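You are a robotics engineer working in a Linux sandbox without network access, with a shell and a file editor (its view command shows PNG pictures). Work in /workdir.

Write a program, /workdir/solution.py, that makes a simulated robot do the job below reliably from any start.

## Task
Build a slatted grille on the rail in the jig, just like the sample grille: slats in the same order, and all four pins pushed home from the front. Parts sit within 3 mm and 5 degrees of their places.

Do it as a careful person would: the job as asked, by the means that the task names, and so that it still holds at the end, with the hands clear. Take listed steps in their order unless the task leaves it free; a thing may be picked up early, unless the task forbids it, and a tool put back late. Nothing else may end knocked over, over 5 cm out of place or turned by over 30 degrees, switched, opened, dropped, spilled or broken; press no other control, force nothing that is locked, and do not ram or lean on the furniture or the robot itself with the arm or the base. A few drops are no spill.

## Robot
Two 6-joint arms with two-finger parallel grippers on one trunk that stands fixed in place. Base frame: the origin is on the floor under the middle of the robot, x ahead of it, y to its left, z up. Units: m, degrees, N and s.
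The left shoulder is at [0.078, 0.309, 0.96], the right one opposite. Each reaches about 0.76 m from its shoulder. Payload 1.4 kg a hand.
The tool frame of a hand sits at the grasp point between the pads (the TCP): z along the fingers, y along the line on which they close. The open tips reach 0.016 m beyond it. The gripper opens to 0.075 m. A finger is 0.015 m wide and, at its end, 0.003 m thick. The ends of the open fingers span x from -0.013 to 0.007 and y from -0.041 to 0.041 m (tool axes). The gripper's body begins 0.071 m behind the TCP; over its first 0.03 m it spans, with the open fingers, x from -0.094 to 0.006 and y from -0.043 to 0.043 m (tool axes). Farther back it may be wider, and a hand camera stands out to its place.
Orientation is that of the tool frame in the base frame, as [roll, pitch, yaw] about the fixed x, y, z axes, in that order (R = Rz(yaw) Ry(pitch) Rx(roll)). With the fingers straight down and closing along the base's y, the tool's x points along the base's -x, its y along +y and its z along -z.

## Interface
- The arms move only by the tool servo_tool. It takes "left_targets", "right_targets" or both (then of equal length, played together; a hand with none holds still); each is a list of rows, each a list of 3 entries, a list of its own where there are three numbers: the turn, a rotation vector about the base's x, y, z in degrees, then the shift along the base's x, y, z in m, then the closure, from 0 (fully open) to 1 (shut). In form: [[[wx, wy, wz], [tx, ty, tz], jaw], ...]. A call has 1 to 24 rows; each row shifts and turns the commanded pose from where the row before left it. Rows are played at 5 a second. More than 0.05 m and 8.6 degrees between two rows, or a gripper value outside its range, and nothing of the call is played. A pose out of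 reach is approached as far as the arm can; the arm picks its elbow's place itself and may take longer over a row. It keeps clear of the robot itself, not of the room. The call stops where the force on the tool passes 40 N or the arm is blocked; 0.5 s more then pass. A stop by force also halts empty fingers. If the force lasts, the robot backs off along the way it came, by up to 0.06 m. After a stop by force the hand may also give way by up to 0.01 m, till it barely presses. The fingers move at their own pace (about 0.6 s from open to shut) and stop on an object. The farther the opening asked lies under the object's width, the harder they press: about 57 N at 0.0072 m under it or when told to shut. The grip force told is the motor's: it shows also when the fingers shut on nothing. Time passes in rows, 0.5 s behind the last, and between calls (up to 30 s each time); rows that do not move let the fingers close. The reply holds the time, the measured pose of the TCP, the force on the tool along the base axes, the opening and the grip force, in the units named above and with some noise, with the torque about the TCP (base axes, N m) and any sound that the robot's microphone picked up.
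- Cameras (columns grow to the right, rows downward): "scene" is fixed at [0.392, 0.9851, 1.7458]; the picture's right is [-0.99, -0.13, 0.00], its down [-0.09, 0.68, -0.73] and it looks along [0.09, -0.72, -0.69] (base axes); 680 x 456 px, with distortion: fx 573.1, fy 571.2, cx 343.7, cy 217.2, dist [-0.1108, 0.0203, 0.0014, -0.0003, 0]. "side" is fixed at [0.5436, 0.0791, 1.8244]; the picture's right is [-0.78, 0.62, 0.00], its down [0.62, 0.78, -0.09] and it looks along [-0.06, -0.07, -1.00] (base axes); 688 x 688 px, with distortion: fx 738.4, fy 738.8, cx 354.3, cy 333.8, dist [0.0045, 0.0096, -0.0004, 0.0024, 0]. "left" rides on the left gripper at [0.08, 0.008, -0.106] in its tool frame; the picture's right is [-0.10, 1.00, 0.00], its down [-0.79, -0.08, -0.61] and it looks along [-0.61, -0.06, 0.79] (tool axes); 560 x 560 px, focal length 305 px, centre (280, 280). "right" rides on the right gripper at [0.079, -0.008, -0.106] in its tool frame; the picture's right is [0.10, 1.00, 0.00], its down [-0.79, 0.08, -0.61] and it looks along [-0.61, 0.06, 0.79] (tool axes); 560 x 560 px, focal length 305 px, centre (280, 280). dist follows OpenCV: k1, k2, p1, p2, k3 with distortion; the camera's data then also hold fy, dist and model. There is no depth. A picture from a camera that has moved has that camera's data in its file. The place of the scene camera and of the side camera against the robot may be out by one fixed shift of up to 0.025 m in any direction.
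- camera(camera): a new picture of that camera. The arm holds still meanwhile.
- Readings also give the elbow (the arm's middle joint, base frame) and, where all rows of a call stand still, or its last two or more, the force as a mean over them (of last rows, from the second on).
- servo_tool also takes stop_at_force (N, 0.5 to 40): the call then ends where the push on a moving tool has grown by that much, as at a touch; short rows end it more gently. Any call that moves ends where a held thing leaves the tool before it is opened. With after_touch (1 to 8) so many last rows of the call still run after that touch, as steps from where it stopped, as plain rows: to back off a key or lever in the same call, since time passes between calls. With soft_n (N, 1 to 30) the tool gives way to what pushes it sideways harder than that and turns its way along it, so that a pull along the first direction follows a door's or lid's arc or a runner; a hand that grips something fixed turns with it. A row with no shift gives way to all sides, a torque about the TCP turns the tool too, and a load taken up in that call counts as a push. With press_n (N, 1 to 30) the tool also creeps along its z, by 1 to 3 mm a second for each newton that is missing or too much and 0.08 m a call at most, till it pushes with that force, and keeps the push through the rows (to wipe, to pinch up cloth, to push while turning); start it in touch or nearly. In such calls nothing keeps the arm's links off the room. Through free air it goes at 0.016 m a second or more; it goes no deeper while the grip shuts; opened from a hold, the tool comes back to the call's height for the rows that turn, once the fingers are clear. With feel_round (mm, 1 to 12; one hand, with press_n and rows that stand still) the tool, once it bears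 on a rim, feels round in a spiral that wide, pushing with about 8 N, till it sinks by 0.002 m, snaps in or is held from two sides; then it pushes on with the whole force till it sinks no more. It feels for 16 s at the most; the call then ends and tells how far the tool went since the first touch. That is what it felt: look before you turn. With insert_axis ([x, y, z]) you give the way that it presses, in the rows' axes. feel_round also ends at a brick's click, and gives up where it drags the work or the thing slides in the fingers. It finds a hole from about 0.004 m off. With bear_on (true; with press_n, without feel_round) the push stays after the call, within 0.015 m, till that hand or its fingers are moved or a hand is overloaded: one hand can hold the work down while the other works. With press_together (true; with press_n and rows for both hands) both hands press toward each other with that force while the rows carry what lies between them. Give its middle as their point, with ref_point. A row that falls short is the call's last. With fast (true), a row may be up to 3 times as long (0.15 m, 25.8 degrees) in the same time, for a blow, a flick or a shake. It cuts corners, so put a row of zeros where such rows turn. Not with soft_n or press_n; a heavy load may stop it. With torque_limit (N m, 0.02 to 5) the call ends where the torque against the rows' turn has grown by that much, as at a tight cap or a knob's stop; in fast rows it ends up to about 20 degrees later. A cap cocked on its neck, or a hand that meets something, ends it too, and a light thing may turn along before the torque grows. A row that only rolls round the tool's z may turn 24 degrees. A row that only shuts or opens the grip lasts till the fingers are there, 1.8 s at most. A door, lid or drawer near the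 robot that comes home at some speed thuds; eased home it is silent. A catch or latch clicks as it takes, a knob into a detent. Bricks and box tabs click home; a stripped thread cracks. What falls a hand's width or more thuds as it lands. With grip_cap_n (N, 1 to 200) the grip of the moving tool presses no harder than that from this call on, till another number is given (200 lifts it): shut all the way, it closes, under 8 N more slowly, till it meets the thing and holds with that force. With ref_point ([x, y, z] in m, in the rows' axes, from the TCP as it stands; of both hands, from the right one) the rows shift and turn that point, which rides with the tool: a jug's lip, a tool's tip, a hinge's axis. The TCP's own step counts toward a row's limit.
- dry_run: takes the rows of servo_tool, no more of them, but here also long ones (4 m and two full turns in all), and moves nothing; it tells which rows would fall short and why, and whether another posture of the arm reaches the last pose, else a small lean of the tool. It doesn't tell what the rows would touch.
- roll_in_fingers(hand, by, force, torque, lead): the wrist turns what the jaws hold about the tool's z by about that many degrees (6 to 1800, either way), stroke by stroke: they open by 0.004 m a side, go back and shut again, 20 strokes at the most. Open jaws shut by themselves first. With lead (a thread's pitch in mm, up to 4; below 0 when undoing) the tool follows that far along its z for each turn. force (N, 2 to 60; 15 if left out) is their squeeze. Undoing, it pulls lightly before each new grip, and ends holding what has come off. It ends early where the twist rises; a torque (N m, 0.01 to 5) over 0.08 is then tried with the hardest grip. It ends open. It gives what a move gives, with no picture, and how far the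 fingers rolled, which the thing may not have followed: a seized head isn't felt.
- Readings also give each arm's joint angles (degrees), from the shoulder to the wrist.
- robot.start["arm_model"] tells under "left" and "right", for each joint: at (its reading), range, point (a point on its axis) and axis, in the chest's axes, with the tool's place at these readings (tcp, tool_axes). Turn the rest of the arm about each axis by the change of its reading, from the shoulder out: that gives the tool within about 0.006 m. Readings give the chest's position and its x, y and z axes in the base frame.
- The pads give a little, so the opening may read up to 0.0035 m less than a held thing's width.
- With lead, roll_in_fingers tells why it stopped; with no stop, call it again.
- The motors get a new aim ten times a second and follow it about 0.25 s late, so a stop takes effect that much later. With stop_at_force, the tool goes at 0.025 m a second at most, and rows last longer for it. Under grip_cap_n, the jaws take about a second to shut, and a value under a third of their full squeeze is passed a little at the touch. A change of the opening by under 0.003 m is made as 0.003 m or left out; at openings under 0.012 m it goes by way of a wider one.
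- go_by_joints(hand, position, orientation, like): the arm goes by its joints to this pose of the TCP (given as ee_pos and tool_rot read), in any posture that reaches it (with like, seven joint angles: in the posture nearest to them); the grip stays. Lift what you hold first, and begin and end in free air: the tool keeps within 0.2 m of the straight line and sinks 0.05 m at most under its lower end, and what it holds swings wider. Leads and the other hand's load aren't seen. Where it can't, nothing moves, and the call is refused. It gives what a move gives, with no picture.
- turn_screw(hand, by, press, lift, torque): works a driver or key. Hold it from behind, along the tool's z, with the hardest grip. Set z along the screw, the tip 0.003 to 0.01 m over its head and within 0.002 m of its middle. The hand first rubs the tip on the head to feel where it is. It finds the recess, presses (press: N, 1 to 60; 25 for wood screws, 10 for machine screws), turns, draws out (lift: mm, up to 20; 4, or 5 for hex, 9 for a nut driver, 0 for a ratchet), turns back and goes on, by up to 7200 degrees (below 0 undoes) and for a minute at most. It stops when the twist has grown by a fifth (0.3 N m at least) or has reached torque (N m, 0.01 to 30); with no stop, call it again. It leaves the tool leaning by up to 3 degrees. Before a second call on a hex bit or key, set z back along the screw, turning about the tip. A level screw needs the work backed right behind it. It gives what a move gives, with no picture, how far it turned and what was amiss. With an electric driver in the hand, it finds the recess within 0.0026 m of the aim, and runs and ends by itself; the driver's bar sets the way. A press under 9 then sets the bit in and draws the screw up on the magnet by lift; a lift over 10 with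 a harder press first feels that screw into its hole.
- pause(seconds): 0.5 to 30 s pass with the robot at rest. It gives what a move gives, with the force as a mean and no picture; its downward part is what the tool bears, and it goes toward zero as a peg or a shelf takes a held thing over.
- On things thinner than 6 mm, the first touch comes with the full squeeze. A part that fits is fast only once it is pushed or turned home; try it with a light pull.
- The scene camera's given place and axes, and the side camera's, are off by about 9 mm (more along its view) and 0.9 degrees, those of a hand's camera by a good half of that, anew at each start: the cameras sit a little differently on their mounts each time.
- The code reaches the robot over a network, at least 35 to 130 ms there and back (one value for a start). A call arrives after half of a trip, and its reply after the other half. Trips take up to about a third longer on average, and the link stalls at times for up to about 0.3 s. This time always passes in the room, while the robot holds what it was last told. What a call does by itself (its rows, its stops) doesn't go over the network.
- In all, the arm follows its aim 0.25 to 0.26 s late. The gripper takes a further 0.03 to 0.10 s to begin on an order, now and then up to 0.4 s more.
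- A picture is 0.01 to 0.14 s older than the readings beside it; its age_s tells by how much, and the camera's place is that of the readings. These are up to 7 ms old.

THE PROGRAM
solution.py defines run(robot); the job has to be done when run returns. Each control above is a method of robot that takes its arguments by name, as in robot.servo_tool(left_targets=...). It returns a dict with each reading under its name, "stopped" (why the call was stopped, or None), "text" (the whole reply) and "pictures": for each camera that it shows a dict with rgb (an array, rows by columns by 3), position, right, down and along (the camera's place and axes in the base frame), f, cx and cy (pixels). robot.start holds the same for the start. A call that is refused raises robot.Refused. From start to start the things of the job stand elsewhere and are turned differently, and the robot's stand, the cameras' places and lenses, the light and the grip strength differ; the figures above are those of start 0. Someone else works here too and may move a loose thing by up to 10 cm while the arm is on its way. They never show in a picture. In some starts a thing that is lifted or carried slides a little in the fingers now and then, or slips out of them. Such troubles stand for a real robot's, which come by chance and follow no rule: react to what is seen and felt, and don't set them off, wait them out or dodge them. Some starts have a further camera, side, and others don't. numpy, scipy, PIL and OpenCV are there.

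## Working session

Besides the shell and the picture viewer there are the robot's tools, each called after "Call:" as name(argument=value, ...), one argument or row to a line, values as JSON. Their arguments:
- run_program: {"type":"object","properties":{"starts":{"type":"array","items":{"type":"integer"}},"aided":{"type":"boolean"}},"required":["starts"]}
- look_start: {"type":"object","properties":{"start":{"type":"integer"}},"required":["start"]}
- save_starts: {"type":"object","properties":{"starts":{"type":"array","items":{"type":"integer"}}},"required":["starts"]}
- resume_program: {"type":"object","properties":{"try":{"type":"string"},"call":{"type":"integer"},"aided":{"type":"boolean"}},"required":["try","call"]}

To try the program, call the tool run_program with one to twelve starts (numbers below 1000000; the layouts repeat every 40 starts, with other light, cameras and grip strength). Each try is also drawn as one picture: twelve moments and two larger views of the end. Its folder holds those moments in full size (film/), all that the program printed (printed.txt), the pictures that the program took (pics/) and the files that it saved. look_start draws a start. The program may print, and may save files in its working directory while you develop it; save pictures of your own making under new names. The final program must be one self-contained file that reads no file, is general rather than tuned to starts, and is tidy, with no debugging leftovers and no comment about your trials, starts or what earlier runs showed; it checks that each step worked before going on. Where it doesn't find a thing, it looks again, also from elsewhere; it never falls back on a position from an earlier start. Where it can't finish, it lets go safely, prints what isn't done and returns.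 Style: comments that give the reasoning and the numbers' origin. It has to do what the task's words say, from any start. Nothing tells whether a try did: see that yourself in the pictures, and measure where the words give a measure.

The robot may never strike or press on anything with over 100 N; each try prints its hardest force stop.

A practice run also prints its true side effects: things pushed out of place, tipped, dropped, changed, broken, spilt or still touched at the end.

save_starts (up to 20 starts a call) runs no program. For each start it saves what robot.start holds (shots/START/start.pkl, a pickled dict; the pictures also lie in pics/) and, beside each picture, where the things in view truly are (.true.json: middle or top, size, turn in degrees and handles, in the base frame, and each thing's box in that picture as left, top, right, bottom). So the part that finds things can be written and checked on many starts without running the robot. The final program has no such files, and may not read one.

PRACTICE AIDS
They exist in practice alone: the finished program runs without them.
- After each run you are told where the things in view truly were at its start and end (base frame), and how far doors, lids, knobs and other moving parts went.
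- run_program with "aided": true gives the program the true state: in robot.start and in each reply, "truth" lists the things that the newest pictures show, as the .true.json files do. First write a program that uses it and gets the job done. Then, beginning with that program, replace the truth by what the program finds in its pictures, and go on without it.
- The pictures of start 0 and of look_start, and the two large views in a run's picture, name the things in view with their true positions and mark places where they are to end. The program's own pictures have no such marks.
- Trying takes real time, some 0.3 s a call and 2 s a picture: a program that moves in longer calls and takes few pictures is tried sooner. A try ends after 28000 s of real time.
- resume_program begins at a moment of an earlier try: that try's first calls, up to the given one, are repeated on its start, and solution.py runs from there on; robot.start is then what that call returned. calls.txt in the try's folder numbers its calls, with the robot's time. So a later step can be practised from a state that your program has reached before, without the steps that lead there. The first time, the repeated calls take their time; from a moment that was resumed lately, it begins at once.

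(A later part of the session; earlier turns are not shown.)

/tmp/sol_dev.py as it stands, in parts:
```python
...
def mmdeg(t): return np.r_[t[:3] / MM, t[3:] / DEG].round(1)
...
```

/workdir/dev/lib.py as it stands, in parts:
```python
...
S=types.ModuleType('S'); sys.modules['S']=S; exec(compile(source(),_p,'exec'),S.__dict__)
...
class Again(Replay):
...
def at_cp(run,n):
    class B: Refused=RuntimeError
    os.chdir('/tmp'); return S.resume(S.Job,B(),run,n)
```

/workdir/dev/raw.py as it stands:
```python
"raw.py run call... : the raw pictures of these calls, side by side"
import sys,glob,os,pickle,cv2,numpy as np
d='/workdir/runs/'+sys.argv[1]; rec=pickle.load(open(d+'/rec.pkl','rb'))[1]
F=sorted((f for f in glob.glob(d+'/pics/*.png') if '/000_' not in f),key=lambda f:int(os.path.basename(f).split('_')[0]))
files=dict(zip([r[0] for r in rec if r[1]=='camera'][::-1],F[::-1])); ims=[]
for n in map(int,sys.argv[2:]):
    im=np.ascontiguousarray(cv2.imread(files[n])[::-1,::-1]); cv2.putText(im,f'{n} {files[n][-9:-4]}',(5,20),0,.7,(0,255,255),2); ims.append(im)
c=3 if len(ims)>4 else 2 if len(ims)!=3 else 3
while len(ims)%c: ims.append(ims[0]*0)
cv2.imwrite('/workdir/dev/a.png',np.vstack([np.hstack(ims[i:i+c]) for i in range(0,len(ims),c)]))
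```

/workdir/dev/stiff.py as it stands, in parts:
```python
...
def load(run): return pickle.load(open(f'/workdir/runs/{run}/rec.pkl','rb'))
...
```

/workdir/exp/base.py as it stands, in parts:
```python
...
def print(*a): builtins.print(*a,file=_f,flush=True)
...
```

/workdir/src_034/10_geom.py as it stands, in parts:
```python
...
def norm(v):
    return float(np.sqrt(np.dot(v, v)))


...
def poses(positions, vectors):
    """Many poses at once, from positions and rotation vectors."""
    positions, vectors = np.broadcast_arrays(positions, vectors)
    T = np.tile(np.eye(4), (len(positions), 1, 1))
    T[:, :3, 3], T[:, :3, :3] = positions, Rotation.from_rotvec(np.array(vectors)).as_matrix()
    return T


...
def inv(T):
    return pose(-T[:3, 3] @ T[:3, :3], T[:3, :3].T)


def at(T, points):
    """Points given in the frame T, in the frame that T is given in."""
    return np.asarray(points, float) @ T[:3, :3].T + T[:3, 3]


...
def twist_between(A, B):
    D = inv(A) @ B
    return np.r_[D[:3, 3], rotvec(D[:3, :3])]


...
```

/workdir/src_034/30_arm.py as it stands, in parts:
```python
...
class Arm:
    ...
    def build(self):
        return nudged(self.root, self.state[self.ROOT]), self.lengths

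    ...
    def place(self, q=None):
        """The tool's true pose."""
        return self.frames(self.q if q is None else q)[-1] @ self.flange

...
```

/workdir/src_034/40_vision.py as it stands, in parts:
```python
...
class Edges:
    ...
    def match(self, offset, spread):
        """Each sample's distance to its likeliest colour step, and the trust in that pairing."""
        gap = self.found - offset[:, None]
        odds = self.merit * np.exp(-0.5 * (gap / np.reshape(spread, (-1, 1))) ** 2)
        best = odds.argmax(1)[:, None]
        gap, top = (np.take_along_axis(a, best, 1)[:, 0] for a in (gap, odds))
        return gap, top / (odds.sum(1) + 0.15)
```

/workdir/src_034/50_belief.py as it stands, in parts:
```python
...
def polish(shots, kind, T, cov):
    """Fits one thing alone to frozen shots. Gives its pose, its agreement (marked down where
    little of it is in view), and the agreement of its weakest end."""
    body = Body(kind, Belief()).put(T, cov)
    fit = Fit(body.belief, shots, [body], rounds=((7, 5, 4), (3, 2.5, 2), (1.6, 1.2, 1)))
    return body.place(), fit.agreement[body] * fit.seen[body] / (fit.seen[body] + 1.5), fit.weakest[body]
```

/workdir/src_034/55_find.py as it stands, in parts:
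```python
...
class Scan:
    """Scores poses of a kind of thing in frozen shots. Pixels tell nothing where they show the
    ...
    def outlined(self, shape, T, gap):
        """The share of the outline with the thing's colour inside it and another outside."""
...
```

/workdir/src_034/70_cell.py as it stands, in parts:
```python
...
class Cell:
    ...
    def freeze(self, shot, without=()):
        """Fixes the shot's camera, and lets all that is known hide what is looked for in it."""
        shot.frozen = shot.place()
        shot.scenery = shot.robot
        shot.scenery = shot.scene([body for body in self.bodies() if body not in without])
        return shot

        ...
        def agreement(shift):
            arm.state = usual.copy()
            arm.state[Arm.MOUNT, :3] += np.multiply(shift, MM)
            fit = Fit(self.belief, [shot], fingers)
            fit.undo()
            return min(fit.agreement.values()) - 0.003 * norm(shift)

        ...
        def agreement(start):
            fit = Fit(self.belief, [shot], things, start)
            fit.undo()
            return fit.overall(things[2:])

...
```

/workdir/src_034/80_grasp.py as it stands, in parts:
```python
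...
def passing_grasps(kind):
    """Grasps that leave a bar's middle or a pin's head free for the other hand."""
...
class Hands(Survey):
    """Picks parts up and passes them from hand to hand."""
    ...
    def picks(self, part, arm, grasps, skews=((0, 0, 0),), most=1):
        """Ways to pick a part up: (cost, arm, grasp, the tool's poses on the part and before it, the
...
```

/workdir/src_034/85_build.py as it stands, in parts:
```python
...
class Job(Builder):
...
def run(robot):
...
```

View /workdir/dev/a.png

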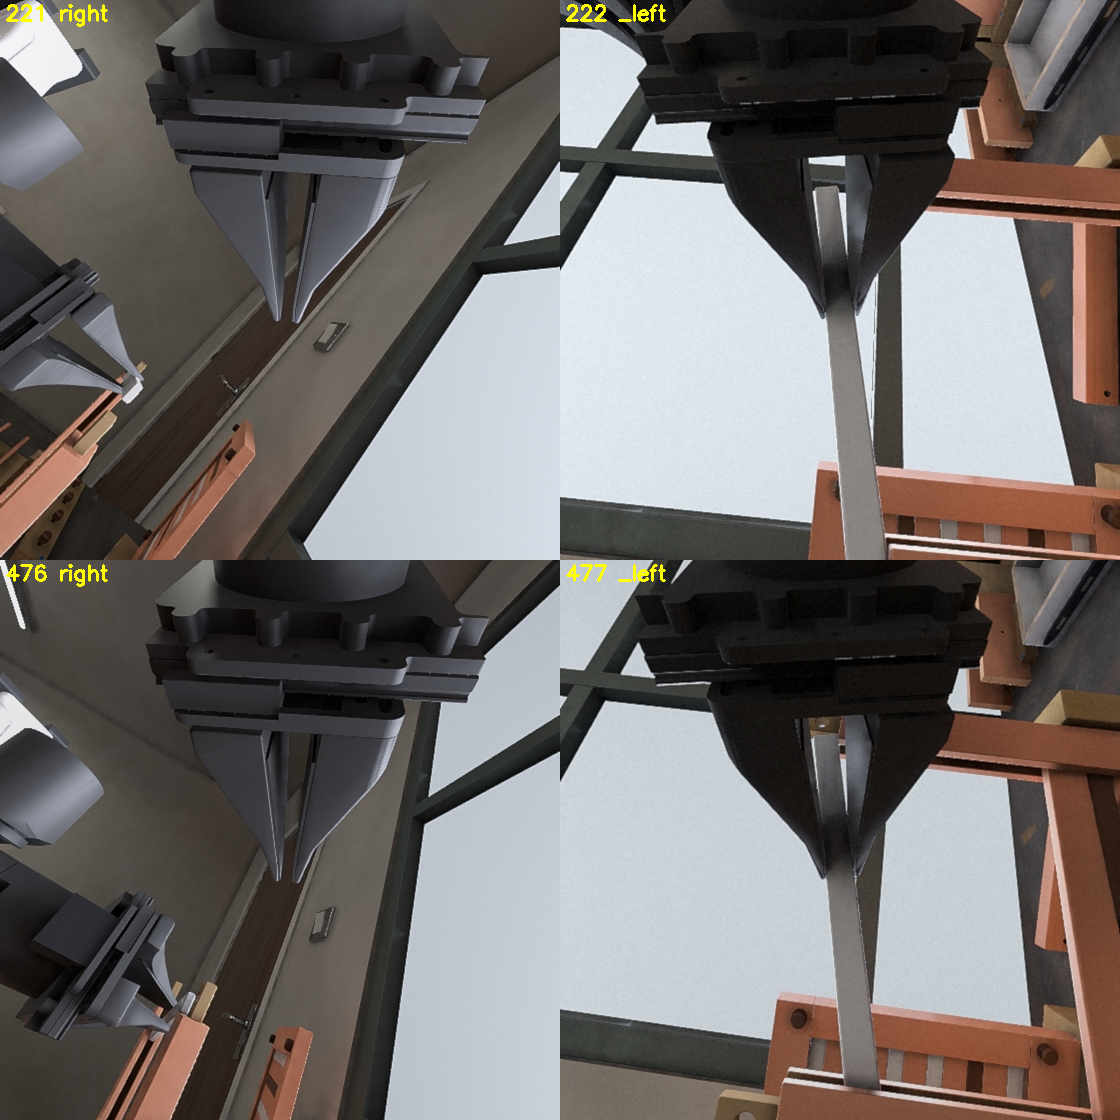

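```bash
cd /workdir && cat dev/lib.py | head -60; cat > dev/views.py <<'EOF'
"views.py run: the watching camera's direction against the number of pecks"
import sys,glob,pickle,re,numpy as np
rows=[]
for d in sorted(glob.glob(f'/workdir/runs/{sys.argv[1]}_*')):
    rec={r[0]:r for r in pickle.load(open(d+'/rec.pkl','rb'))[1]}
    cps=sorted(glob.glob(d+'/cp*.pkl'),key=lambda f:int(re.findall(r'cp(\d+)',f)[0]))
    jig=pickle.load(open(cps[-1],'rb'))[0][2]['state'][:3,3]
    cur=None
    for l in open(d+'/out.txt'):
        m=re.match(r'\[(\d+)\]\s+(\w+)',l)
        if not m: continue
        n,tag=int(m[1]),m[2]
        if tag=='PICK': name=l.split()[2]
        if tag=='HELD': held=l.split()[2:5]
        if tag=='AIM' and name in('white','beech','walnut'):
            cam=[list(rec[k][3]['pictures'].values())[0]['position'] for k in (n-1,n)]
            v=[np.array(c)-jig-[0,0,.27] for c in cam]
            cur=[d[-3:],name[:2],held,v,[]]; rows.append(cur)
        elif tag=='AIM': cur=None
        if tag=='PECK' and cur:
            k=int(l.split()[2])
            if k==0: cur[4].append(1)
            else: cur[4][-1]+=1
import collections
G=collections.defaultdict(list)
for s,name,held,v,p in rows:
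    el=np.degrees(np.arctan2(v[0][2],np.hypot(*v[0][:2])))
    G[(held[0],held[1],'camL' if v[1][1]>0 else 'camR',int(el//12)*12)].append(f"{name[0]}{p[0]}/{p[1] if len(p)>1 else '-'}" if sum(p)>2 or len(p)<2 else '.')
for k in sorted(G): print(k,len(G[k]),' '.join(G[k]))
EOF
./py dev/views.py 034; echo; ./py dev/views.py 033
```

```text
import glob,types,numpy as np,cv2,pickle,os,sys
def source(): return ''.join(open(f).read() for f in sorted(glob.glob('/workdir/src/*.py')))+open('/workdir/dev/dbg.py').read()
_p=f'/tmp/sol_dev.py'; open(_p,'w').write(source())
S=types.ModuleType('S'); sys.modules['S']=S; exec(compile(source(),_p,'exec'),S.__dict__)
def tile(ims,cols,out='/workdir/dev/a.png'):
    ims=list(ims)
    while len(ims)%cols: ims.append(np.zeros_like(ims[0]))
    cv2.imwrite(out,np.vstack([np.hstack(ims[i:i+cols]) for i in range(0,len(ims),cols)]))
class Done(Exception): pass
class Replay:
    "hands out a run's pictures in order, whatever is asked"
    Refused=RuntimeError
    def __init__(s,run):
        s.dir='/workdir/runs/'+run; s.start,s.rec=pickle.load(open(s.dir+'/rec.pkl','rb')); s.i=0
        F=sorted((f for f in glob.glob(s.dir+'/pics/*.png') if '/000_' not in f),key=lambda f:int(os.path.basename(f).split('_')[0])); s.files=dict(zip([r[0] for r in s.rec if r[1]=='camera'][::-1],F[::-1]))
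        d='/tmp/rp/'+run; os.makedirs(d,exist_ok=True); os.chdir(d); S._LOG[0]=None
    def shots(s,c,first=0,last=10**9):
        for n,name,k,r in s.rec:
            if not first<n<=last: continue
            S.CALLS[0]=n
            if name=='camera':
                cam=k['camera']; s.now={'pictures':{cam:dict(r['pictures'][cam],rgb=cv2.imread(s.files[n])[:,:,::-1])}}
                yield c.shoot(c.arms[cam=='right'])
            else: c.take(r)
    def camera(s,camera): return s.now
def wire(shot,scene,sc=3,col=(0,255,0)):
    im=cv2.resize(np.ascontiguousarray(np.asarray(shot.raw,np.uint8)[:,:,::-1]),None,fx=sc,fy=sc,interpolation=cv2.INTER_CUBIC)
    im=(255*(im/255.)**.7).astype(np.uint8)
    for sh,T in scene:
        for so in sh.solids:
            p=S.at(T,so.probes); p=p[p[:,2]>.02]
            for u in shot.project(p): cv2.circle(im,tuple(int(k) for k in np.clip(((u+.5)*sc-.5)*16,-1e6,1e6)),20,col,-1,cv2.LINE_AA,4)
    return im
def crop(im,u,h):
    im=np.pad(im,((h,h),(h,h),(0,0))); x,y=np.clip(np.int_(u),0,im.shape[0]-2*h); return im[y:y+2*h,x:x+2*h][::-1,::-1]
class Again(Replay):
    "hands out all of a run's replies in order"
    def next(s):
        if s.i>=len(s.rec): raise Done
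        n,name,k,r=s.rec[s.i]; s.i+=1; S.CALLS[0]=n
        if name=='camera': cam=k['camera']; return {'pictures':{cam:dict(r['pictures'][cam],rgb=cv2.imread(s.files[n])[:,:,::-1])}}
        return r
    def camera(s,**k): return s.next()
    def servo_tool(s,**k): return s.next()
def at_cp(run,n):
    class B: Refused=RuntimeError
    os.chdir('/tmp'); return S.resume(S.Job,B(),run,n)
('left', '-1', 'camL', 0) 1 .
('left', '-1', 'camL', 24) 1 .
('left', '-1', 'camL', 48) 1 .
('left', '-1', 'camR', 0) 6 . . . w2/2 . w1/14
('left', '-1', 'camR', 12) 21 . . . . . . . . . . . . . . . . w2/1 . . . .
('left', '-1', 'camR', 24) 6 w1/2 . . . . .
('left', '-1', 'camR', 36) 3 . w4/1 .
('left', '-1', 'camR', 48) 1 .
('left', '-1', 'camR', 60) 1 .
('left', '1', 'camL', -12) 3 . w1/14 .
('left', '1', 'camL', 0) 9 . w6/1 . w1/14 . . . . .
('left', '1', 'camL', 12) 2 . w14/-
('left', '1', 'camL', 24) 1 w2/1
('right', '-1', 'camR', -12) 2 . .
('right', '-1', 'camR', 0) 4 . . b12/6 .
('right', '-1', 'camR', 24) 1 .
('right', '-1', 'camR', 36) 1 .
('right', '1', 'camL', 0) 14 . . b1/2 b2/1 . . b1/3 . . . b2/2 . . .
('right', '1', 'camL', 12) 16 . . . . . b1/2 . . . b1/2 . . b1/2 . . .
('right', '1', 'camL', 24) 4 . . . .
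('right', '1', 'camL', 36) 1 b1/2
('right', '1', 'camL', 48) 1 .
('right', '1', 'camL', 60) 1 .
('right', '1', 'camR', 36) 1 .
('right', '1', 'camR', 48) 1 .

('left', '-1', 'camL', 12) 1 .
('left', '-1', 'camL', 36) 1 w1/2
('left', '-1', 'camL', 48) 1 .
('left', '-1', 'camL', 60) 1 .
('left', '-1', 'camR', 0) 14 w5/1 w3/9 w4/1 . w2/3 . . w4/3 w2/6 . w2/1 w1/5 w1/3 .
('left', '-1', 'camR', 12) 26 w2/2 w18/5 w5/1 w3/4 w3/1 w4/1 . . w9/9 w9/6 w1/5 . . w1/2 . w1/3 . . . . . . w3/1 . . .
('left', '-1', 'camR', 24) 6 w1/2 w1/4 . . . w1/5
('left', '-1', 'camR', 36) 3 w1/3 . .
('left', '-1', 'camR', 48) 3 w6/1 w3/1 w3/1
('left', '-1', 'camR', 60) 1 w4/4
('left', '1', 'camL', -12) 2 . w24/-
('left', '1', 'camL', 0) 6 . . . . . w24/-
('left', '1', 'camL', 12) 6 . w3/3 . w6/2 . w4/1
('left', '1', 'camL', 48) 1 w1/2
('right', '-1', 'camR', -12) 1 .
('right', '-1', 'camR', 0) 4 . . b24/- b2/5
('right', '-1', 'camR', 12) 1 w1/2
('right', '-1', 'camR', 24) 2 b2/1 b2/1
('right', '-1', 'camR', 36) 1 .
('right', '-1', 'camR', 48) 1 .
('right', '-1', 'camR', 60) 1 .
('right', '1', 'camL', 0) 19 . b2/4 b10/1 . b5/1 b2/1 b2/1 . b2/1 . b5/1 . b2/4 . b2/1 b2/1 . . .
('right', '1', 'camL', 12) 22 . b2/1 . b2/1 b2/1 . b13/2 b24/- b2/2 b5/2 . b5/1 b5/1 b3/1 b5/1 b2/2 . b2/1 . . . .
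('right', '1', 'camL', 24) 1 .
('right', '1', 'camL', 48) 2 b5/2 w5/2
('right', '1', 'camL', 60) 5 . . . . b5/1
('right', '1', 'camR', 0) 1 b5/2
('right', '1', 'camR', 12) 1 b1/10
('right', '1', 'camR', 48) 2 . .
```

```bash
cd /workdir && cat > /tmp/z.py <<'EOF'
import cv2,numpy as np,subprocess
subprocess.run('./py dev/raw.py 034_start229 221 229 225 476 484 508'.split())
im=cv2.imread('/workdir/dev/a.png')
def c(i,x,y): 
    r,q=divmod(i,3); a=im[r*560+y-45:r*560+y+45,q*560+x-45:q*560+x+45]
    return cv2.resize(a,None,fx=5,fy=5,interpolation=cv2.INTER_CUBIC)
o=np.vstack([np.hstack([c(i,118,402) for i in range(3)]),np.hstack([c(i,185,450) for i in range(3,6)])])
cv2.imwrite('/workdir/dev/a.png',o)
EOF
./py /tmp/z.py; ./rg 034_start229 247 262 150 | grep -v "settle\| mv " | cut -c1-110
```

```text
[247] HELD left 1 5.1
[248] view right cost 9.1
[251] pic l cam [ 0.1 -1.3 0. 0.1 0. -0. ] st:0.98 st:0.90 tora:1.00 whsl:0.99
[251] pic r cam [ 1. -0.2 0.8 -0. 0.1 0.1] st:0.94 st:0.91 whsl:0.99
[256] pic l cam [ 0.2 0.7 -0.2 -0. 0.1 -0. ] ji:0.98 st:1.00 st:1.00 tora:1.00 whsl:0.98
[256] pic r cam [ 0.2 -0.1 0.2 -0. 0. 0. ] st:0.93 st:0.93 whsl:0.98
[256] AIM [-1.7 -5.5 5.8] [-2.2 -5.8 6. ]
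[257] PECK 0 [0. 0. 0.] [0. 0. 0.] [ -1.3 -0.5 -13.3]
[260] pic l cam [ 0.1 -0.2 0. 0. 0. -0. ] ji:0.99 st:0.96 st:1.00 tora:0.98 whsl:0.97
[260] pic r cam [ 0.2 -0.1 0.1 0. 0. 0. ] st:1.00 st:0.91 whsl:0.96
[260] SEEN [ -1.2 0.5 -10.5] [ -1.5 -0.9 -10.4]
```

View /workdir/dev/a.png

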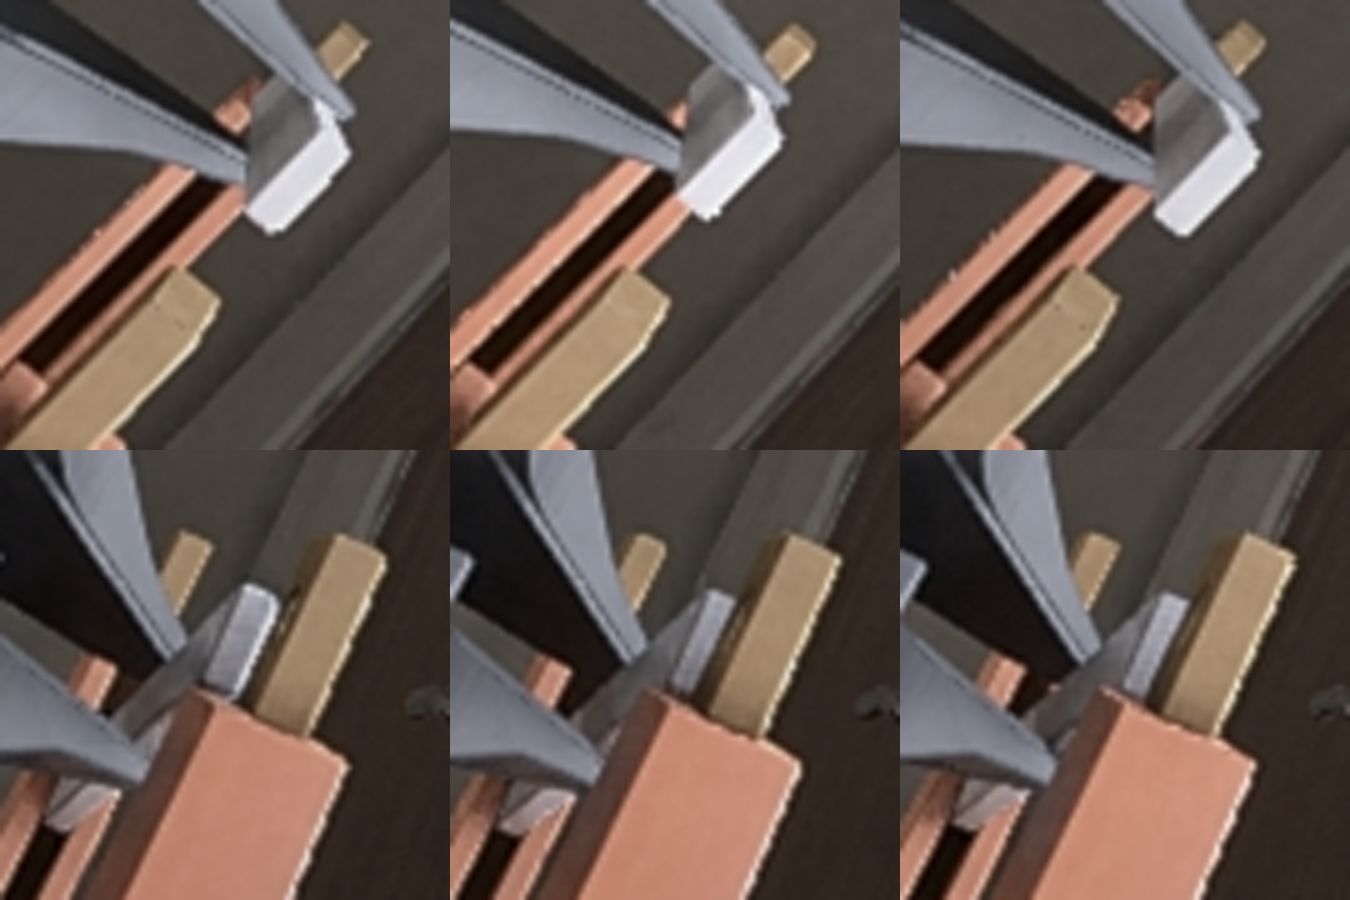

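```bash
cd /workdir && ./rg 034_start229 446 466 150 | grep -v "settle" | cut -c1-120; cat > /tmp/z.py <<'EOF'
import cv2,numpy as np,glob
F=[f for f in sorted(glob.glob('/workdir/runs/034_start229/o04*.jpg')) if 447<=int(f[-8:-4])<=470][:6]
o=[]
for f in F:
    a=cv2.imread(f)[760:1060,190:490]; a=cv2.resize(a,None,fx=1.6,fy=1.6,interpolation=cv2.INTER_CUBIC); cv2.putText(a,f[-8:-4],(5,20),0,.7,(0,255,255),2); o.append(a)
while len(o)<6: o.append(o[0]*0)
cv2.imwrite('/workdir/dev/a.png',np.vstack([np.hstack(o[:3]),np.hstack(o[3:])]))
EOF
./py /tmp/z.py
```

```text
[446] mv r 15 t=867 err [-0.4 0.4 0.5] F [5.5, 0.6, 3.9] w 20.8 0.1 
[447] mv l 24 t=873 err [-3.4 -1.3 0.1] F [-5.0, 6.2, -0.8] w 12.0 52.0 
[448] mv l 2 t=874 err [-2.9 0.3 1.7] F [-6.1, 4.9, -0.2] w 12.0 52.0 
[448] view right cost 12.7
[449] mv r 15 t=878 err [-1.7 -2.3 -0.1] F [-2.3, -0.1, 0.0] w 5.7 0.1 
[451] pic l cam [ 0.5 0.4 0.2 -0.1 0.1 -0.1] st:1.00 st:0.92 tora:1.00 whsl:0.97
[451] pic r cam [-1. -0.2 -1.4 0.1 -0.2 -0.1] st:1.00 st:0.98 whsl:0.85
[452] mv l 5 t=880 err [-2.8 1.2 1.4] F [0.4, 0.7, 1.5] w 12.0 52.3 
[453] mv l 9 t=883 err [-0.8 0.2 -0.9] F [-1.7, 1.9, 0.8] w 12.0 52.1 
[455] pic l cam [ 0.4 -0.6 0. 0.1 0. -0. ] ji:1.00 st:1.00 st:0.99 tora:1.00 whsl:0.96
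[455] pic r cam [-0.1 -0. -0.1 0. -0. -0. ] st:1.00 st:0.98 whsl:0.70
[455] AIM [-1.5 -4.6 6.2] [-1.5 -4.4 6.5]
[456] mv l 16 t=888 err [-1.1 0.5 0.9] F [1.9, 0.0, 0.0] w 12.0 51.9 
[456] PECK 0 [0. 0. 0.] [0. 0. 0.] [ -0.9 0.5 -11.4]
[457] mv l 3 t=889 err [-1.1 0.9 -2.1] F [0.1, 1.5, -0.5] w 12.0 51.8 
[459] pic l cam [ 0.1 -0.8 -0. 0.1 0. -0. ] ji:0.99 st:0.97 st:0.97 tora:1.00 besl:0.98 whsl:0.82
[459] pic r cam [-0.1 -0. -0.2 0. -0. 0. ] st:0.98 st:0.97 whsl:0.66
[459] SEEN [ -0.4 1. -11.5] [ -1. -0.8 -11.7]
[460] mv l 6 t=891 err [-1.7 -0. -3.5] F [2.9, -2.3, -3.8] w 12.0 51.9 
[461] mv l 4 t=893 err [ 0. -0.9 1.5] F [-1.2, -0.1, 1.8] w 12.0 51.8 
[462] mv l 16 t=897 err [-0. -0.4 14.4] F [0.2, -0.4, 3.1] w 12.0 52.2 
[462] PECK 0 [0. 0. 0.] [0. 0. 0.] [-1.5 0.3 -0.9]
[463] mv l 3 t=898 err [-1.2 0.2 1.5] F [-0.1, 0.0, -0.8] w 12.0 52.3 
[465] pic l cam [ 0.2 -0.8 0.1 0.1 0.1 -0. ] ji:0.99 st:0.96 st:0.98 tora:1.00 besl:1.00 whsl:0.97 wasl:0.99
[465] pic r cam [-0.2 -0. -0.2 0. -0. -0. ] st:0.97 st:0.95 whsl:0.75
[465] SEEN [-1.3 1. 0.1] [-1. 1.4 0.1]
[465] pivot [-1.5 -0.3 -0.9]
[466] mv l 18 t=903 err [ 0.2 -1. 15. ] F [3.0, -2.7, 1.3] w 12.0 52.3 
[466] PECK 1 [-0. 0. 0.] [ 0.5 -0.7 0. ] [-1.1 -1.5 -0.3]
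```

View /workdir/dev/a.png

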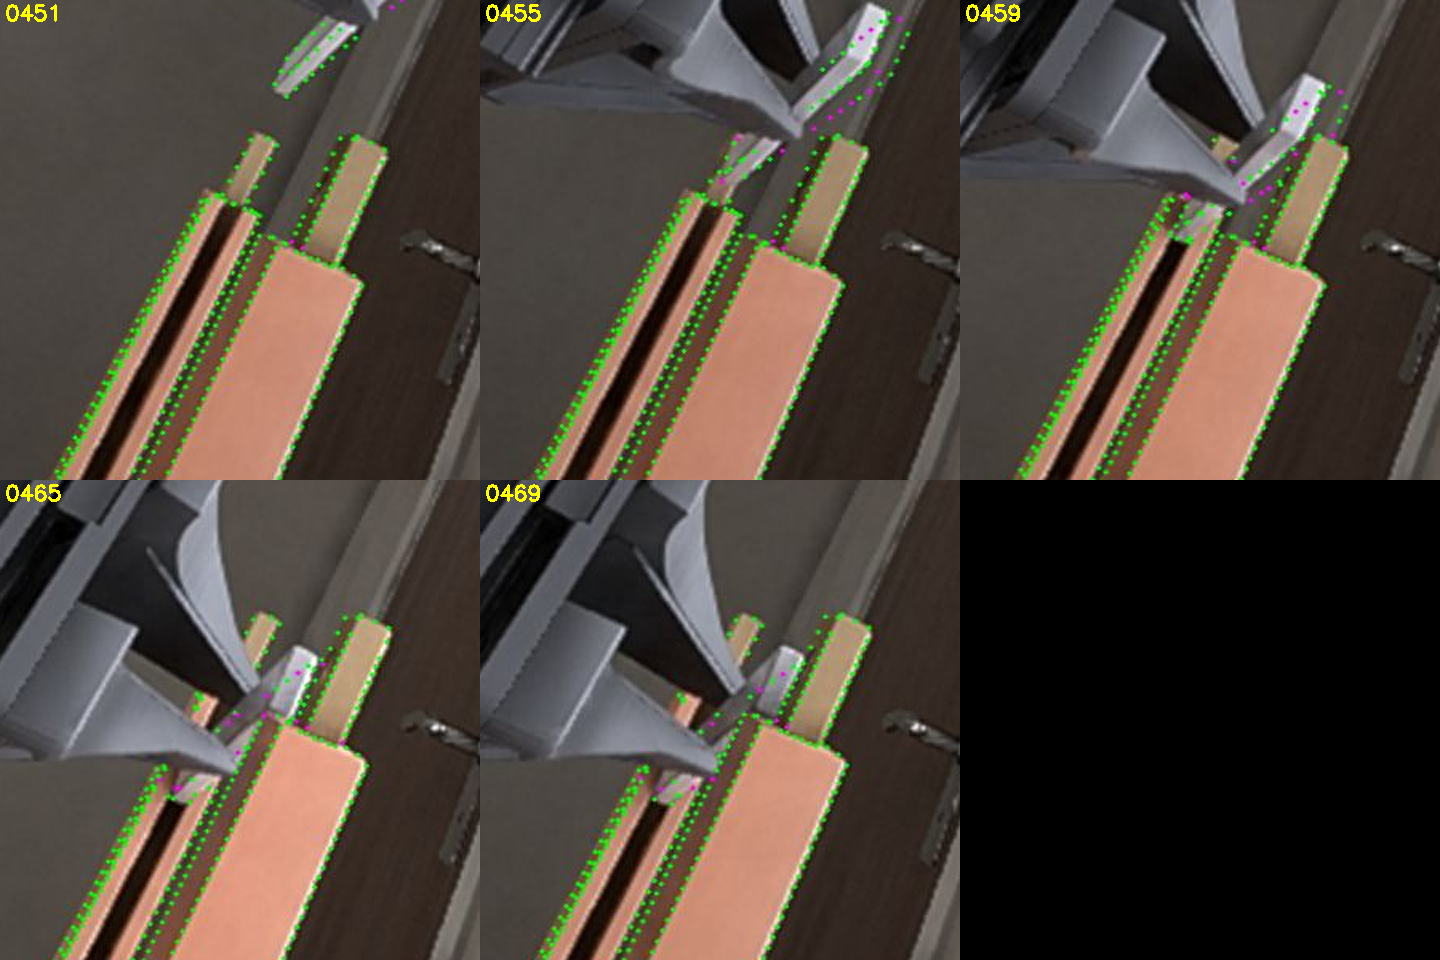

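```bash
cd /workdir && sed -n '/^class Fit/,$p' src/50_belief.py; sed -n '/^def polish/,/^[a-z]*.*return/p' src/55_find.py src/75_survey.py | head -40; sed -n '/def outlined/,/return/p' src/55_find.py
```

```text
class Fit:
    """Moves a belief's members until the edges of the given things lie on those in the shots.
    Pairings are loose at first and tighten to a pixel. Then either keep() or undo()."""

    ROUNDS = ((12, 9, 7, 5), (4, 3, 2.2), (1.6, 1.2, 1, 1))  # px
    NOISE = 0.8  # px, the scatter of single samples

    def __init__(self, belief, shots, things, guesses=(), rounds=ROUNDS):
        self.belief, self.things = belief, things
        self.prior = [member.state for member in belief.members]
        self.size = len(belief.cov)
        self.change, self.information = np.zeros(self.size), np.zeros_like(belief.cov)
        for _ in range(3 if guesses else 0):
            self.start_from(shots[0], guesses)
        widest = np.inf
        for spreads in rounds:
            if widest > spreads[-1] or spreads is rounds[-1]:
                edges = [self.sample(shot, spreads[0]) for shot in shots]
                widest = max(found.spread.max(initial=1) for found in edges)
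                for spread in spreads:
                    if spread <= max(widest, spreads[-1]):
                        self.step(shots, edges, spread)
        self.judge(shots, edges)

    def solve(self, terms):
        """Terms are (link, information, pull) of the camera's twist against a thing."""
        self.information = sum(link.T @ weight @ link for link, weight, _ in terms)
        pull = sum(link.T @ pull for link, _, pull in terms) + self.information @ self.change
        cov = self.belief.cov
        self.apply(cov @ np.linalg.solve(np.eye(self.size) + self.information @ cov, pull))

    def apply(self, change):
        self.change = change
        for member, state in zip(self.belief.members, self.prior):
            member.state = member.corrected(state, change[member.index])

    def start_from(self, shot, guesses):
        """Guesses are rough poses of things in the camera's frame; they only set the start."""
        terms = []
        for thing, link, (_, T) in zip(self.things, shot.links(self.things, self.size), shot.scene(self.things)):
            if thing in guesses:
                weight = np.linalg.inv(doubt(2, 1, T))
                terms.append((link, weight, -weight @ adjoint(T) @ twist_between(T, guesses[thing])))
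        self.solve(terms)

    def sample(self, shot, most):
        scene = shot.scene(self.things)
        edges = Edges(shot, scene, range(len(self.things)))
        slope = edges.moved(scene)[1]
        cov = np.array([link @ self.belief.cov @ link.T for link in shot.links(self.things, self.size)])
        edges.spread = np.sqrt(1 + np.einsum("ni,nij,nj->n", slope, cov[edges.owner], slope))
        # The samples of one edge share its errors, so a long edge counts as a few samples only,
        # and as fewer yet where it is rounded: light and shade shift it within the rounding.
        _, line, count = np.unique(edges.line, return_inverse=True, return_counts=True)
        edges.length = count[line]
        edges.share = 1 / (1 + edges.length * (1 + edges.rounding ** 2) / 4)
        return edges.search(2.5 * np.minimum(edges.spread, most) + 1)

    def step(self, shots, all_edges, most):
        terms = []
        for shot, edges in zip(shots, all_edges):
            spread = np.minimum(edges.spread, most)
            offset, slope = edges.moved(shot.scene(self.things))
            gap, trust = edges.match(offset, spread)
            weighted = slope.T * trust * edges.share / (self.NOISE * spread) ** 2
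            for number, link in enumerate(shot.links(self.things, self.size)):
                mine = edges.owner == number
                terms.append((link, weighted[:, mine] @ slope[mine], weighted[:, mine] @ gap[mine]))
        self.solve(terms)

    def judge(self, shots, all_edges):
        """Sets how much of each thing's edges was in view, and the share of that which was found,
        also for its two ends and its middle apart. Creases between faces of one colour often
        don't show, so they count less."""
        seen, found = np.zeros((2, len(self.things), 3))
        half = np.array([np.abs(thing.shape.solids[0].corners[:, 1]).max() for thing in self.things])
        for shot, edges in zip(shots, all_edges):
            offset = edges.moved(shot.scene(self.things))[0]
            trust = edges.match(offset, 1.0)[1]
            weight = np.where(edges.crease, 0.3, 1) / np.sqrt(1 + edges.length / 4)
            zone = edges.owner, np.digitize(edges.local[:, 1] / half[edges.owner], (-0.93, 0.93))
            np.add.at(seen, zone, weight)
            np.add.at(found, zone, weight * ramp(trust, 0.2, 0.55))
            shot.debug = (edges, offset, None, trust)  #DBG
        self.seen = dict(zip(self.things, seen.sum(1)))
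        self.agreement = dict(zip(self.things, found.sum(1) / (seen.sum(1) + 1e-9)))
        self.weakest = dict(zip(self.things, ((found + 0.2) / (seen + 0.5)).min(1)))

    def overall(self, things):
        return sum(self.agreement[thing] * self.seen[thing] for thing in things) \
            / (sum(self.seen[thing] for thing in things) + 1e-9)

    def keep(self):
        cov = self.belief.cov
        cov = np.linalg.solve(np.eye(self.size) + cov @ self.information, cov)
        self.belief.cov = (cov + cov.T) / 2

    def undo(self):
        self.apply(np.zeros(self.size))


def polish(shots, kind, T, cov):
    """Fits one thing alone to frozen shots. Gives its pose, its agreement (marked down where
    little of it is in view), and the agreement of its weakest end."""
    body = Body(kind, Belief()).put(T, cov)
    fit = Fit(body.belief, shots, [body], rounds=((7, 5, 4), (3, 2.5, 2), (1.6, 1.2, 1)))
    return body.place(), fit.agreement[body] * fit.seen[body] / (fit.seen[body] + 1.5), fit.weakest[body]
    def outlined(self, shape, T, gap):
        """The share of the outline with the thing's colour inside it and another outside."""
        plain = np.flatnonzero(shape.lines[shape.line_of, 14] < 0)
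        i = plain[np.linspace(0, len(plain) - 1, 70).astype(int)]
        lines, points = shape.lines[shape.line_of[i]], shape.points[i]
        material, outward = lines[:, 13].astype(int), unit(lines[:, 6:9] + lines[:, 9:12])
        inward = min(gap, 0.7 * np.ptp(shape.corners, axis=0).min())
        hits = count = 0
        for number, shot in enumerate(self.shots):
            eye = np.einsum("hji,hj->hi", T[:, :3, :3], shot.place()[:3, 3] - T[:, :3, 3])
            front1, front2 = (eye @ n.T > np.sum(points * n, 1) for n in (lines[:, 6:9], lines[:, 9:12]))
            inside, valid = self.colours(number, T, points - inward * outward, material)
            outside, beyond = self.colours(number, T, points + gap * outward, material)
            use = (front1 != front2) & valid
            hits += np.sum(use * inside * (1 - np.where(beyond, outside, 0.3)), 1)
            count += np.sum(use + 0.15 * (front1 != front2), 1) / 1.15
        return hits / np.maximum(count, 1)
```

```bash
cd /workdir && cat > dev/shadow.py <<'EOF'
"shadow.py run last: replays a run (same source!) and logs what a wider search would find at each check of a held part"
from lib import *
run,last=sys.argv[1],int(sys.argv[2]); R=Again(run); R.rec=R.rec[:last]
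rng=np.random.default_rng(1); old=S.Hands.confirm
S.draw=lambda *a:None; S.checkpoint=lambda *a:None
def confirm(self,shots,part,slack):
    ag=np.array([s.agreement[part] for s in shots]); seen=np.array([s.seen[part] for s in shots])
    if part.parent in self.arms and (ag[seen>2]<0.88).any():
        keep=[(s.frozen,s.scenery) for s in shots]
        T,scan=part.place(),S.Scan([self.freeze(s,without=[part]) for s in shots])
        tw=rng.multivariate_normal(np.zeros(6),slack,2000); tw[:1000]/=2
        tries=T@S.poses(tw[:,:3],tw[:,3:])
        starts=[T,*tries[np.argsort(-scan.outlined(part.shape,tries,3*S.MM))[:5]]]
        fits=[S.polish(shots,part.kind,U,slack/4) for U in starts]; U,best,_=max(fits,key=lambda f:f[1])
        c=part.shape.corners; d=lambda U:np.linalg.norm(S.at(U,c)-S.at(T,c),axis=1).max()/S.MM
        print(S.CALLS[0],part.kind.name[:5],ag.round(2),seen.round(),'now %.2f best %.2f gain %.2f moved %.1f | from T %.2f %.1f'%(ag@seen/(seen.sum()+1.5),best,best-ag@seen/(seen.sum()+1.5),d(U),fits[0][1],d(fits[0][0])),flush=True)
        for s,(a,b) in zip(shots,keep): s.frozen,s.scenery=a,b
    return old(self,shots,part,slack)
S.Hands.confirm=confirm
try: S.Job(R).build()
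except Done: pass
EOF
(OMP_NUM_THREADS=1 timeout 560 ./py dev/shadow.py 034_start229 520 > /tmp/sh229.txt 2>&1 &) ; OMP_NUM_THREADS=1 timeout 250 ./py dev/shadow.py 034_start212 204 > /tmp/sh212.txt 2>&1; OMP_NUM_THREADS=1 timeout 300 ./py dev/shadow.py 034_start210 420 > /tmp/sh210.txt 2>&1; tail -n 40 /tmp/sh212.txt /tmp/sh229.txt /tmp/sh210.txt
```

```text
==> /tmp/sh212.txt <==
56 stile [0.82 0.94] [60. 53.] now 0.87 best 0.90 gain 0.04 moved 0.8 | from T 0.89 0.5
104 stile [0.87 0.83] [55. 68.] now 0.83 best 0.85 gain 0.01 moved 0.4 | from T 0.85 0.4
137 white [0.97 0.68] [31. 23.] now 0.83 best 0.96 gain 0.13 moved 4.5 | from T 0.95 3.9
141 white [0.99 0.67] [30. 18.] now 0.85 best 0.87 gain 0.03 moved 6.3 | from T 0.87 1.3
145 white [0.99 0.69] [30. 14.] now 0.86 best 0.91 gain 0.05 moved 6.7 | from T 0.85 0.3
159 white [0.99 0.85] [30.  4.] now 0.93 best 0.94 gain 0.00 moved 7.3 | from T 0.92 0.3
175 white [0.98 0.69] [30.  5.] now 0.90 best 0.95 gain 0.05 moved 4.2 | from T 0.95 4.2
187 white [0.98 0.75] [28.  5.] now 0.91 best 0.92 gain 0.01 moved 1.8 | from T 0.92 1.8

==> /tmp/sh229.txt <==
102 stile [0.96 0.84] [41. 86.] now 0.87 best 0.89 gain 0.02 moved 0.4 | from T 0.87 0.3
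106 stile [0.93 0.84] [40. 84.] now 0.86 best 0.85 gain -0.01 moved 0.7 | from T 0.85 0.4
149 stile [0.95 0.84] [48. 75.] now 0.87 best 0.88 gain 0.00 moved 0.4 | from T 0.87 0.1
180 white [0.82 0.98] [33. 30.] now 0.87 best 0.89 gain 0.01 moved 0.7 | from T 0.88 0.5
194 white [0.97 0.87] [34.  7.] now 0.92 best 0.92 gain 0.00 moved 4.3 | from T 0.92 4.3
210 white [0.96 0.87] [34. 10.] now 0.91 best 0.93 gain 0.02 moved 3.7 | from T 0.93 3.7
230 white [0.95 0.84] [35. 10.] now 0.90 best 0.95 gain 0.05 moved 4.3 | from T 0.94 4.2
303 beech [0.98 0.82] [40. 36.] now 0.89 best 0.89 gain 0.01 moved 0.3 | from T 0.89 0.2
307 beech [0.98 0.86] [30. 30.] now 0.90 best 0.89 gain -0.01 moved 0.2 | from T 0.89 0.2
313 beech [0.97 0.82] [26. 18.] now 0.88 best 0.91 gain 0.03 moved 1.4 | from T 0.85 1.6
353 walnu [1.   0.83] [36. 12.] now 0.92 best 0.92 gain -0.00 moved 1.4 | from T 0.92 0.4
357 walnu [0.97 0.76] [34. 13.] now 0.89 best 0.89 gain 0.00 moved 2.0 | from T 0.89 0.6
363 walnu [1.   0.83] [30.  6.] now 0.93 best 0.92 gain -0.01 moved 1.4 | from T 0.92 1.4
387 beech [0.98 0.86] [34. 33.] now 0.90 best 0.91 gain 0.01 moved 0.4 | from T 0.91 0.1
394 beech [0.82 0.97] [30. 37.] now 0.88 best 0.88 gain -0.00 moved 0.4 | from T 0.86 0.0
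445 white [0.86 0.98] [28. 32.] now 0.90 best 0.94 gain 0.03 moved 1.2 | from T 0.92 0.4
451 white [0.97 0.85] [36. 24.] now 0.90 best 0.97 gain 0.07 moved 4.7 | from T 0.88 0.5
455 white [0.96 0.7 ] [33. 21.] now 0.84 best 0.94 gain 0.10 moved 6.0 | from T 0.77 0.2
459 white [0.82 0.66] [34. 19.] now 0.74 best 0.92 gain 0.18 moved 6.2 | from T 0.83 1.3
465 white [0.97 0.75] [28. 12.] now 0.87 best 0.92 gain 0.04 moved 23.1 | from T 0.83 1.7
469 white [0.82 0.69] [32.  9.] now 0.76 best 0.90 gain 0.14 moved 7.2 | from T 0.89 5.6
473 white [0.84 0.79] [32. 10.] now 0.80 best 0.90 gain 0.09 moved 7.6 | from T 0.85 3.0
477 white [0.84 0.7 ] [33.  9.] now 0.78 best 0.90 gain 0.12 moved 5.8 | from T 0.88 1.9
481 white [0.84 0.91] [33.  8.] now 0.82 best 0.91 gain 0.09 moved 7.7 | from T 0.88 1.3
485 white [0.84 0.68] [33.  8.] now 0.78 best 0.87 gain 0.09 moved 8.5 | from T 0.86 4.8
489 white [0.83 0.66] [33.  8.] now 0.77 best 0.89 gain 0.13 moved 5.2 | from T 0.89 5.2
493 white [0.84 0.71] [33. 12.] now 0.78 best 0.91 gain 0.13 moved 20.8 | from T 0.89 4.6
497 white [0.96 0.69] [33.  9.] now 0.87 best 0.88 gain 0.01 moved 4.2 | from T 0.85 1.9
501 white [0.97 0.63] [29. 11.] now 0.84 best 0.90 gain 0.06 moved 5.3 | from T 0.85 0.5
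505 white [0.97 0.64] [29. 10.] now 0.85 best 0.88 gain 0.03 moved 6.4 | from T 0.81 0.6
509 white [0.96 0.6 ] [29. 11.] now 0.83 best 0.93 gain 0.10 moved 20.2 | from T 0.83 1.2
513 white [0.96 0.64] [29. 13.] now 0.83 best 0.89 gain 0.06 moved 6.9 | from T 0.84 0.6
517 white [0.94 0.62] [29. 10.] now 0.82 best 0.90 gain 0.07 moved 19.8 | from T 0.83 1.0

==> /tmp/sh210.txt <==
61 stile [0.97 0.87] [27. 69.] now 0.88 best 0.90 gain 0.02 moved 0.9 | from T 0.88 0.1
91 stile [0.99 0.84] [28. 90.] now 0.87 best 0.88 gain 0.01 moved 0.8 | from T 0.87 0.0
96 stile [0.97 0.84] [28. 85.] now 0.86 best 0.87 gain 0.00 moved 0.1 | from T 0.87 0.1
100 stile [0.95 0.82] [28. 85.] now 0.84 best 0.84 gain -0.01 moved 0.8 | from T 0.83 0.4
126 white [0.77 0.94] [38. 34.] now 0.83 best 0.85 gain 0.01 moved 0.5 | from T 0.81 0.1
131 white [0.81 0.95] [38. 29.] now 0.85 best 0.86 gain 0.01 moved 1.4 | from T 0.79 0.5
196 beech [0.99 0.83] [27.  7.] now 0.92 best 0.94 gain 0.02 moved 0.4 | from T 0.94 0.4
231 walnu [1.   0.85] [37. 25.] now 0.92 best 0.91 gain -0.01 moved 0.5 | from T 0.91 0.5
```

```bash
cd /workdir; sed -n '/^def unchain/,/^class/p' src/30_arm.py | head -32; sed -n '/^def finger_shape/,/^def chain/p' src/30_arm.py | head -40; cat > /tmp/p206.py <<'EOF'
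from lib import *
c=at_cp('034_start206',80); p=[b for b in c.parts if b.kind is S.STILE and not b.built][0]
print((S.inv(c.jig.place())@p.place()).round(3))
skews=[(0,y,z) for y in range(-20,21,10) for z in range(-30,31,15)]
for arm in c.arms:
    pk=c.picks(p,arm,S.passing_grasps(p.kind),skews,12); print(arm.name,[(round(k[0],1),S.mmdeg(S.twist_between(np.eye(4),k[2].tool)).tolist()) for k in pk][:4],len(pk))
EOF
cp /tmp/p206.py dev/p206.py; ./py dev/p206.py
```

```text
def unchain(root, lengths, last):
    """The angles that put the last link at the given pose(s). Within the joints' ranges there
    is one answer; out of reach, the elbow comes out straight."""
    T = inv(root) @ last
    x, y, z = np.moveaxis(T[..., :3, 3], -1, 0)
    swing = np.arctan2(y, x)
    c, s = np.cos(swing)[..., None], np.sin(swing)[..., None]
    ahead, aside = c * T[..., 0, :3] + s * T[..., 1, :3], c * T[..., 1, :3] - s * T[..., 0, :3]
    pitch = np.arctan2(-T[..., 2, 0], ahead[..., 0])
    offset, upper, fore, wrist = lengths
    out, down = np.hypot(x, y) - offset - wrist * np.cos(pitch), -z - wrist * np.sin(pitch)
    elbow = np.arccos(np.clip((out ** 2 + down ** 2 - upper ** 2 - fore ** 2) / (2 * upper * fore), -1, 1))
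    lift = np.arctan2(down, out) - np.arctan2(fore * np.sin(elbow), upper + fore * np.cos(elbow))
    return np.stack([swing, lift, elbow, pitch - lift - elbow, np.arcsin(np.clip(aside[..., 0], -1, 1)),
                     np.arctan2(-aside[..., 2], aside[..., 1])], -1)


class Arm:
def finger_shape(side):
    """A finger in the tool frame of the shut hand: a wedge with its flat back to the camera.
    The outline of that back, (y, z) below, was measured in the pictures of both hands."""
    outline = [(1.4, 14.1), (6.1, -14.3), (21.4, -50.8), (23.1, -62)]
    far = [-5.5, -31.5, -82, -97]
    shape = Shape()
    for (y0, z0), (y1, z1), x0, x1 in zip(outline, outline[1:], far, far[1:]):
        shape.hull([(x, side * w, z) for y, z, back in ((y0, z0, x0), (y1, z1, x1))
                    for x in (6.5, back) for w in (0, y)], ROBOT)
        if z1 > -60:
            shape.line((6.5, side * y0, z0), (6.5, side * y1, z1), X, side * Y, ROBOT)
    return shape.bulk((7, -96), (-side * 38, side * 24), (-62, -76), ROBOT).done()


def palm_shape():
    """The gripper's plate and motors, and the camera on its rod, in the tool frame."""
    shape = Shape().bulk((7, -96), 48, (-69, -98), ROBOT)
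    return shape.hull([(x - 44, y, z) for x, y in ring(33, 8) for z in (-98, -200)], ROBOT).done()


FINGERS = {side: finger_shape(side) for side in (1, -1)}
PALM = palm_shape()
LENS = Shape().bulk((64, 106), 26, (-94, -138), ROBOT).bulk((-20, 70), 14, (-106, -126), ROBOT).done()
WRIST = Shape().bulk((-35, 40), 44, 38, ROBOT).bulk((10, 108), 35, (25, 85), ROBOT).done()
FOREARM, UPPER_ARM = (Shape().hull([(x, y, z) for y, z in ring(46, 8) for x in (start, 285)], ROBOT).done()
                      for start in (-45, 30))
FULL_OPENING = 75 * MM


def chain(root, lengths, q):
[[-1.    -0.024 -0.003 -0.065]
 [ 0.024 -1.     0.004 -0.037]
 [-0.003  0.004  1.     0.013]
 [ 0.     0.     0.     1.   ]]
left [] 0
right [] 0
```

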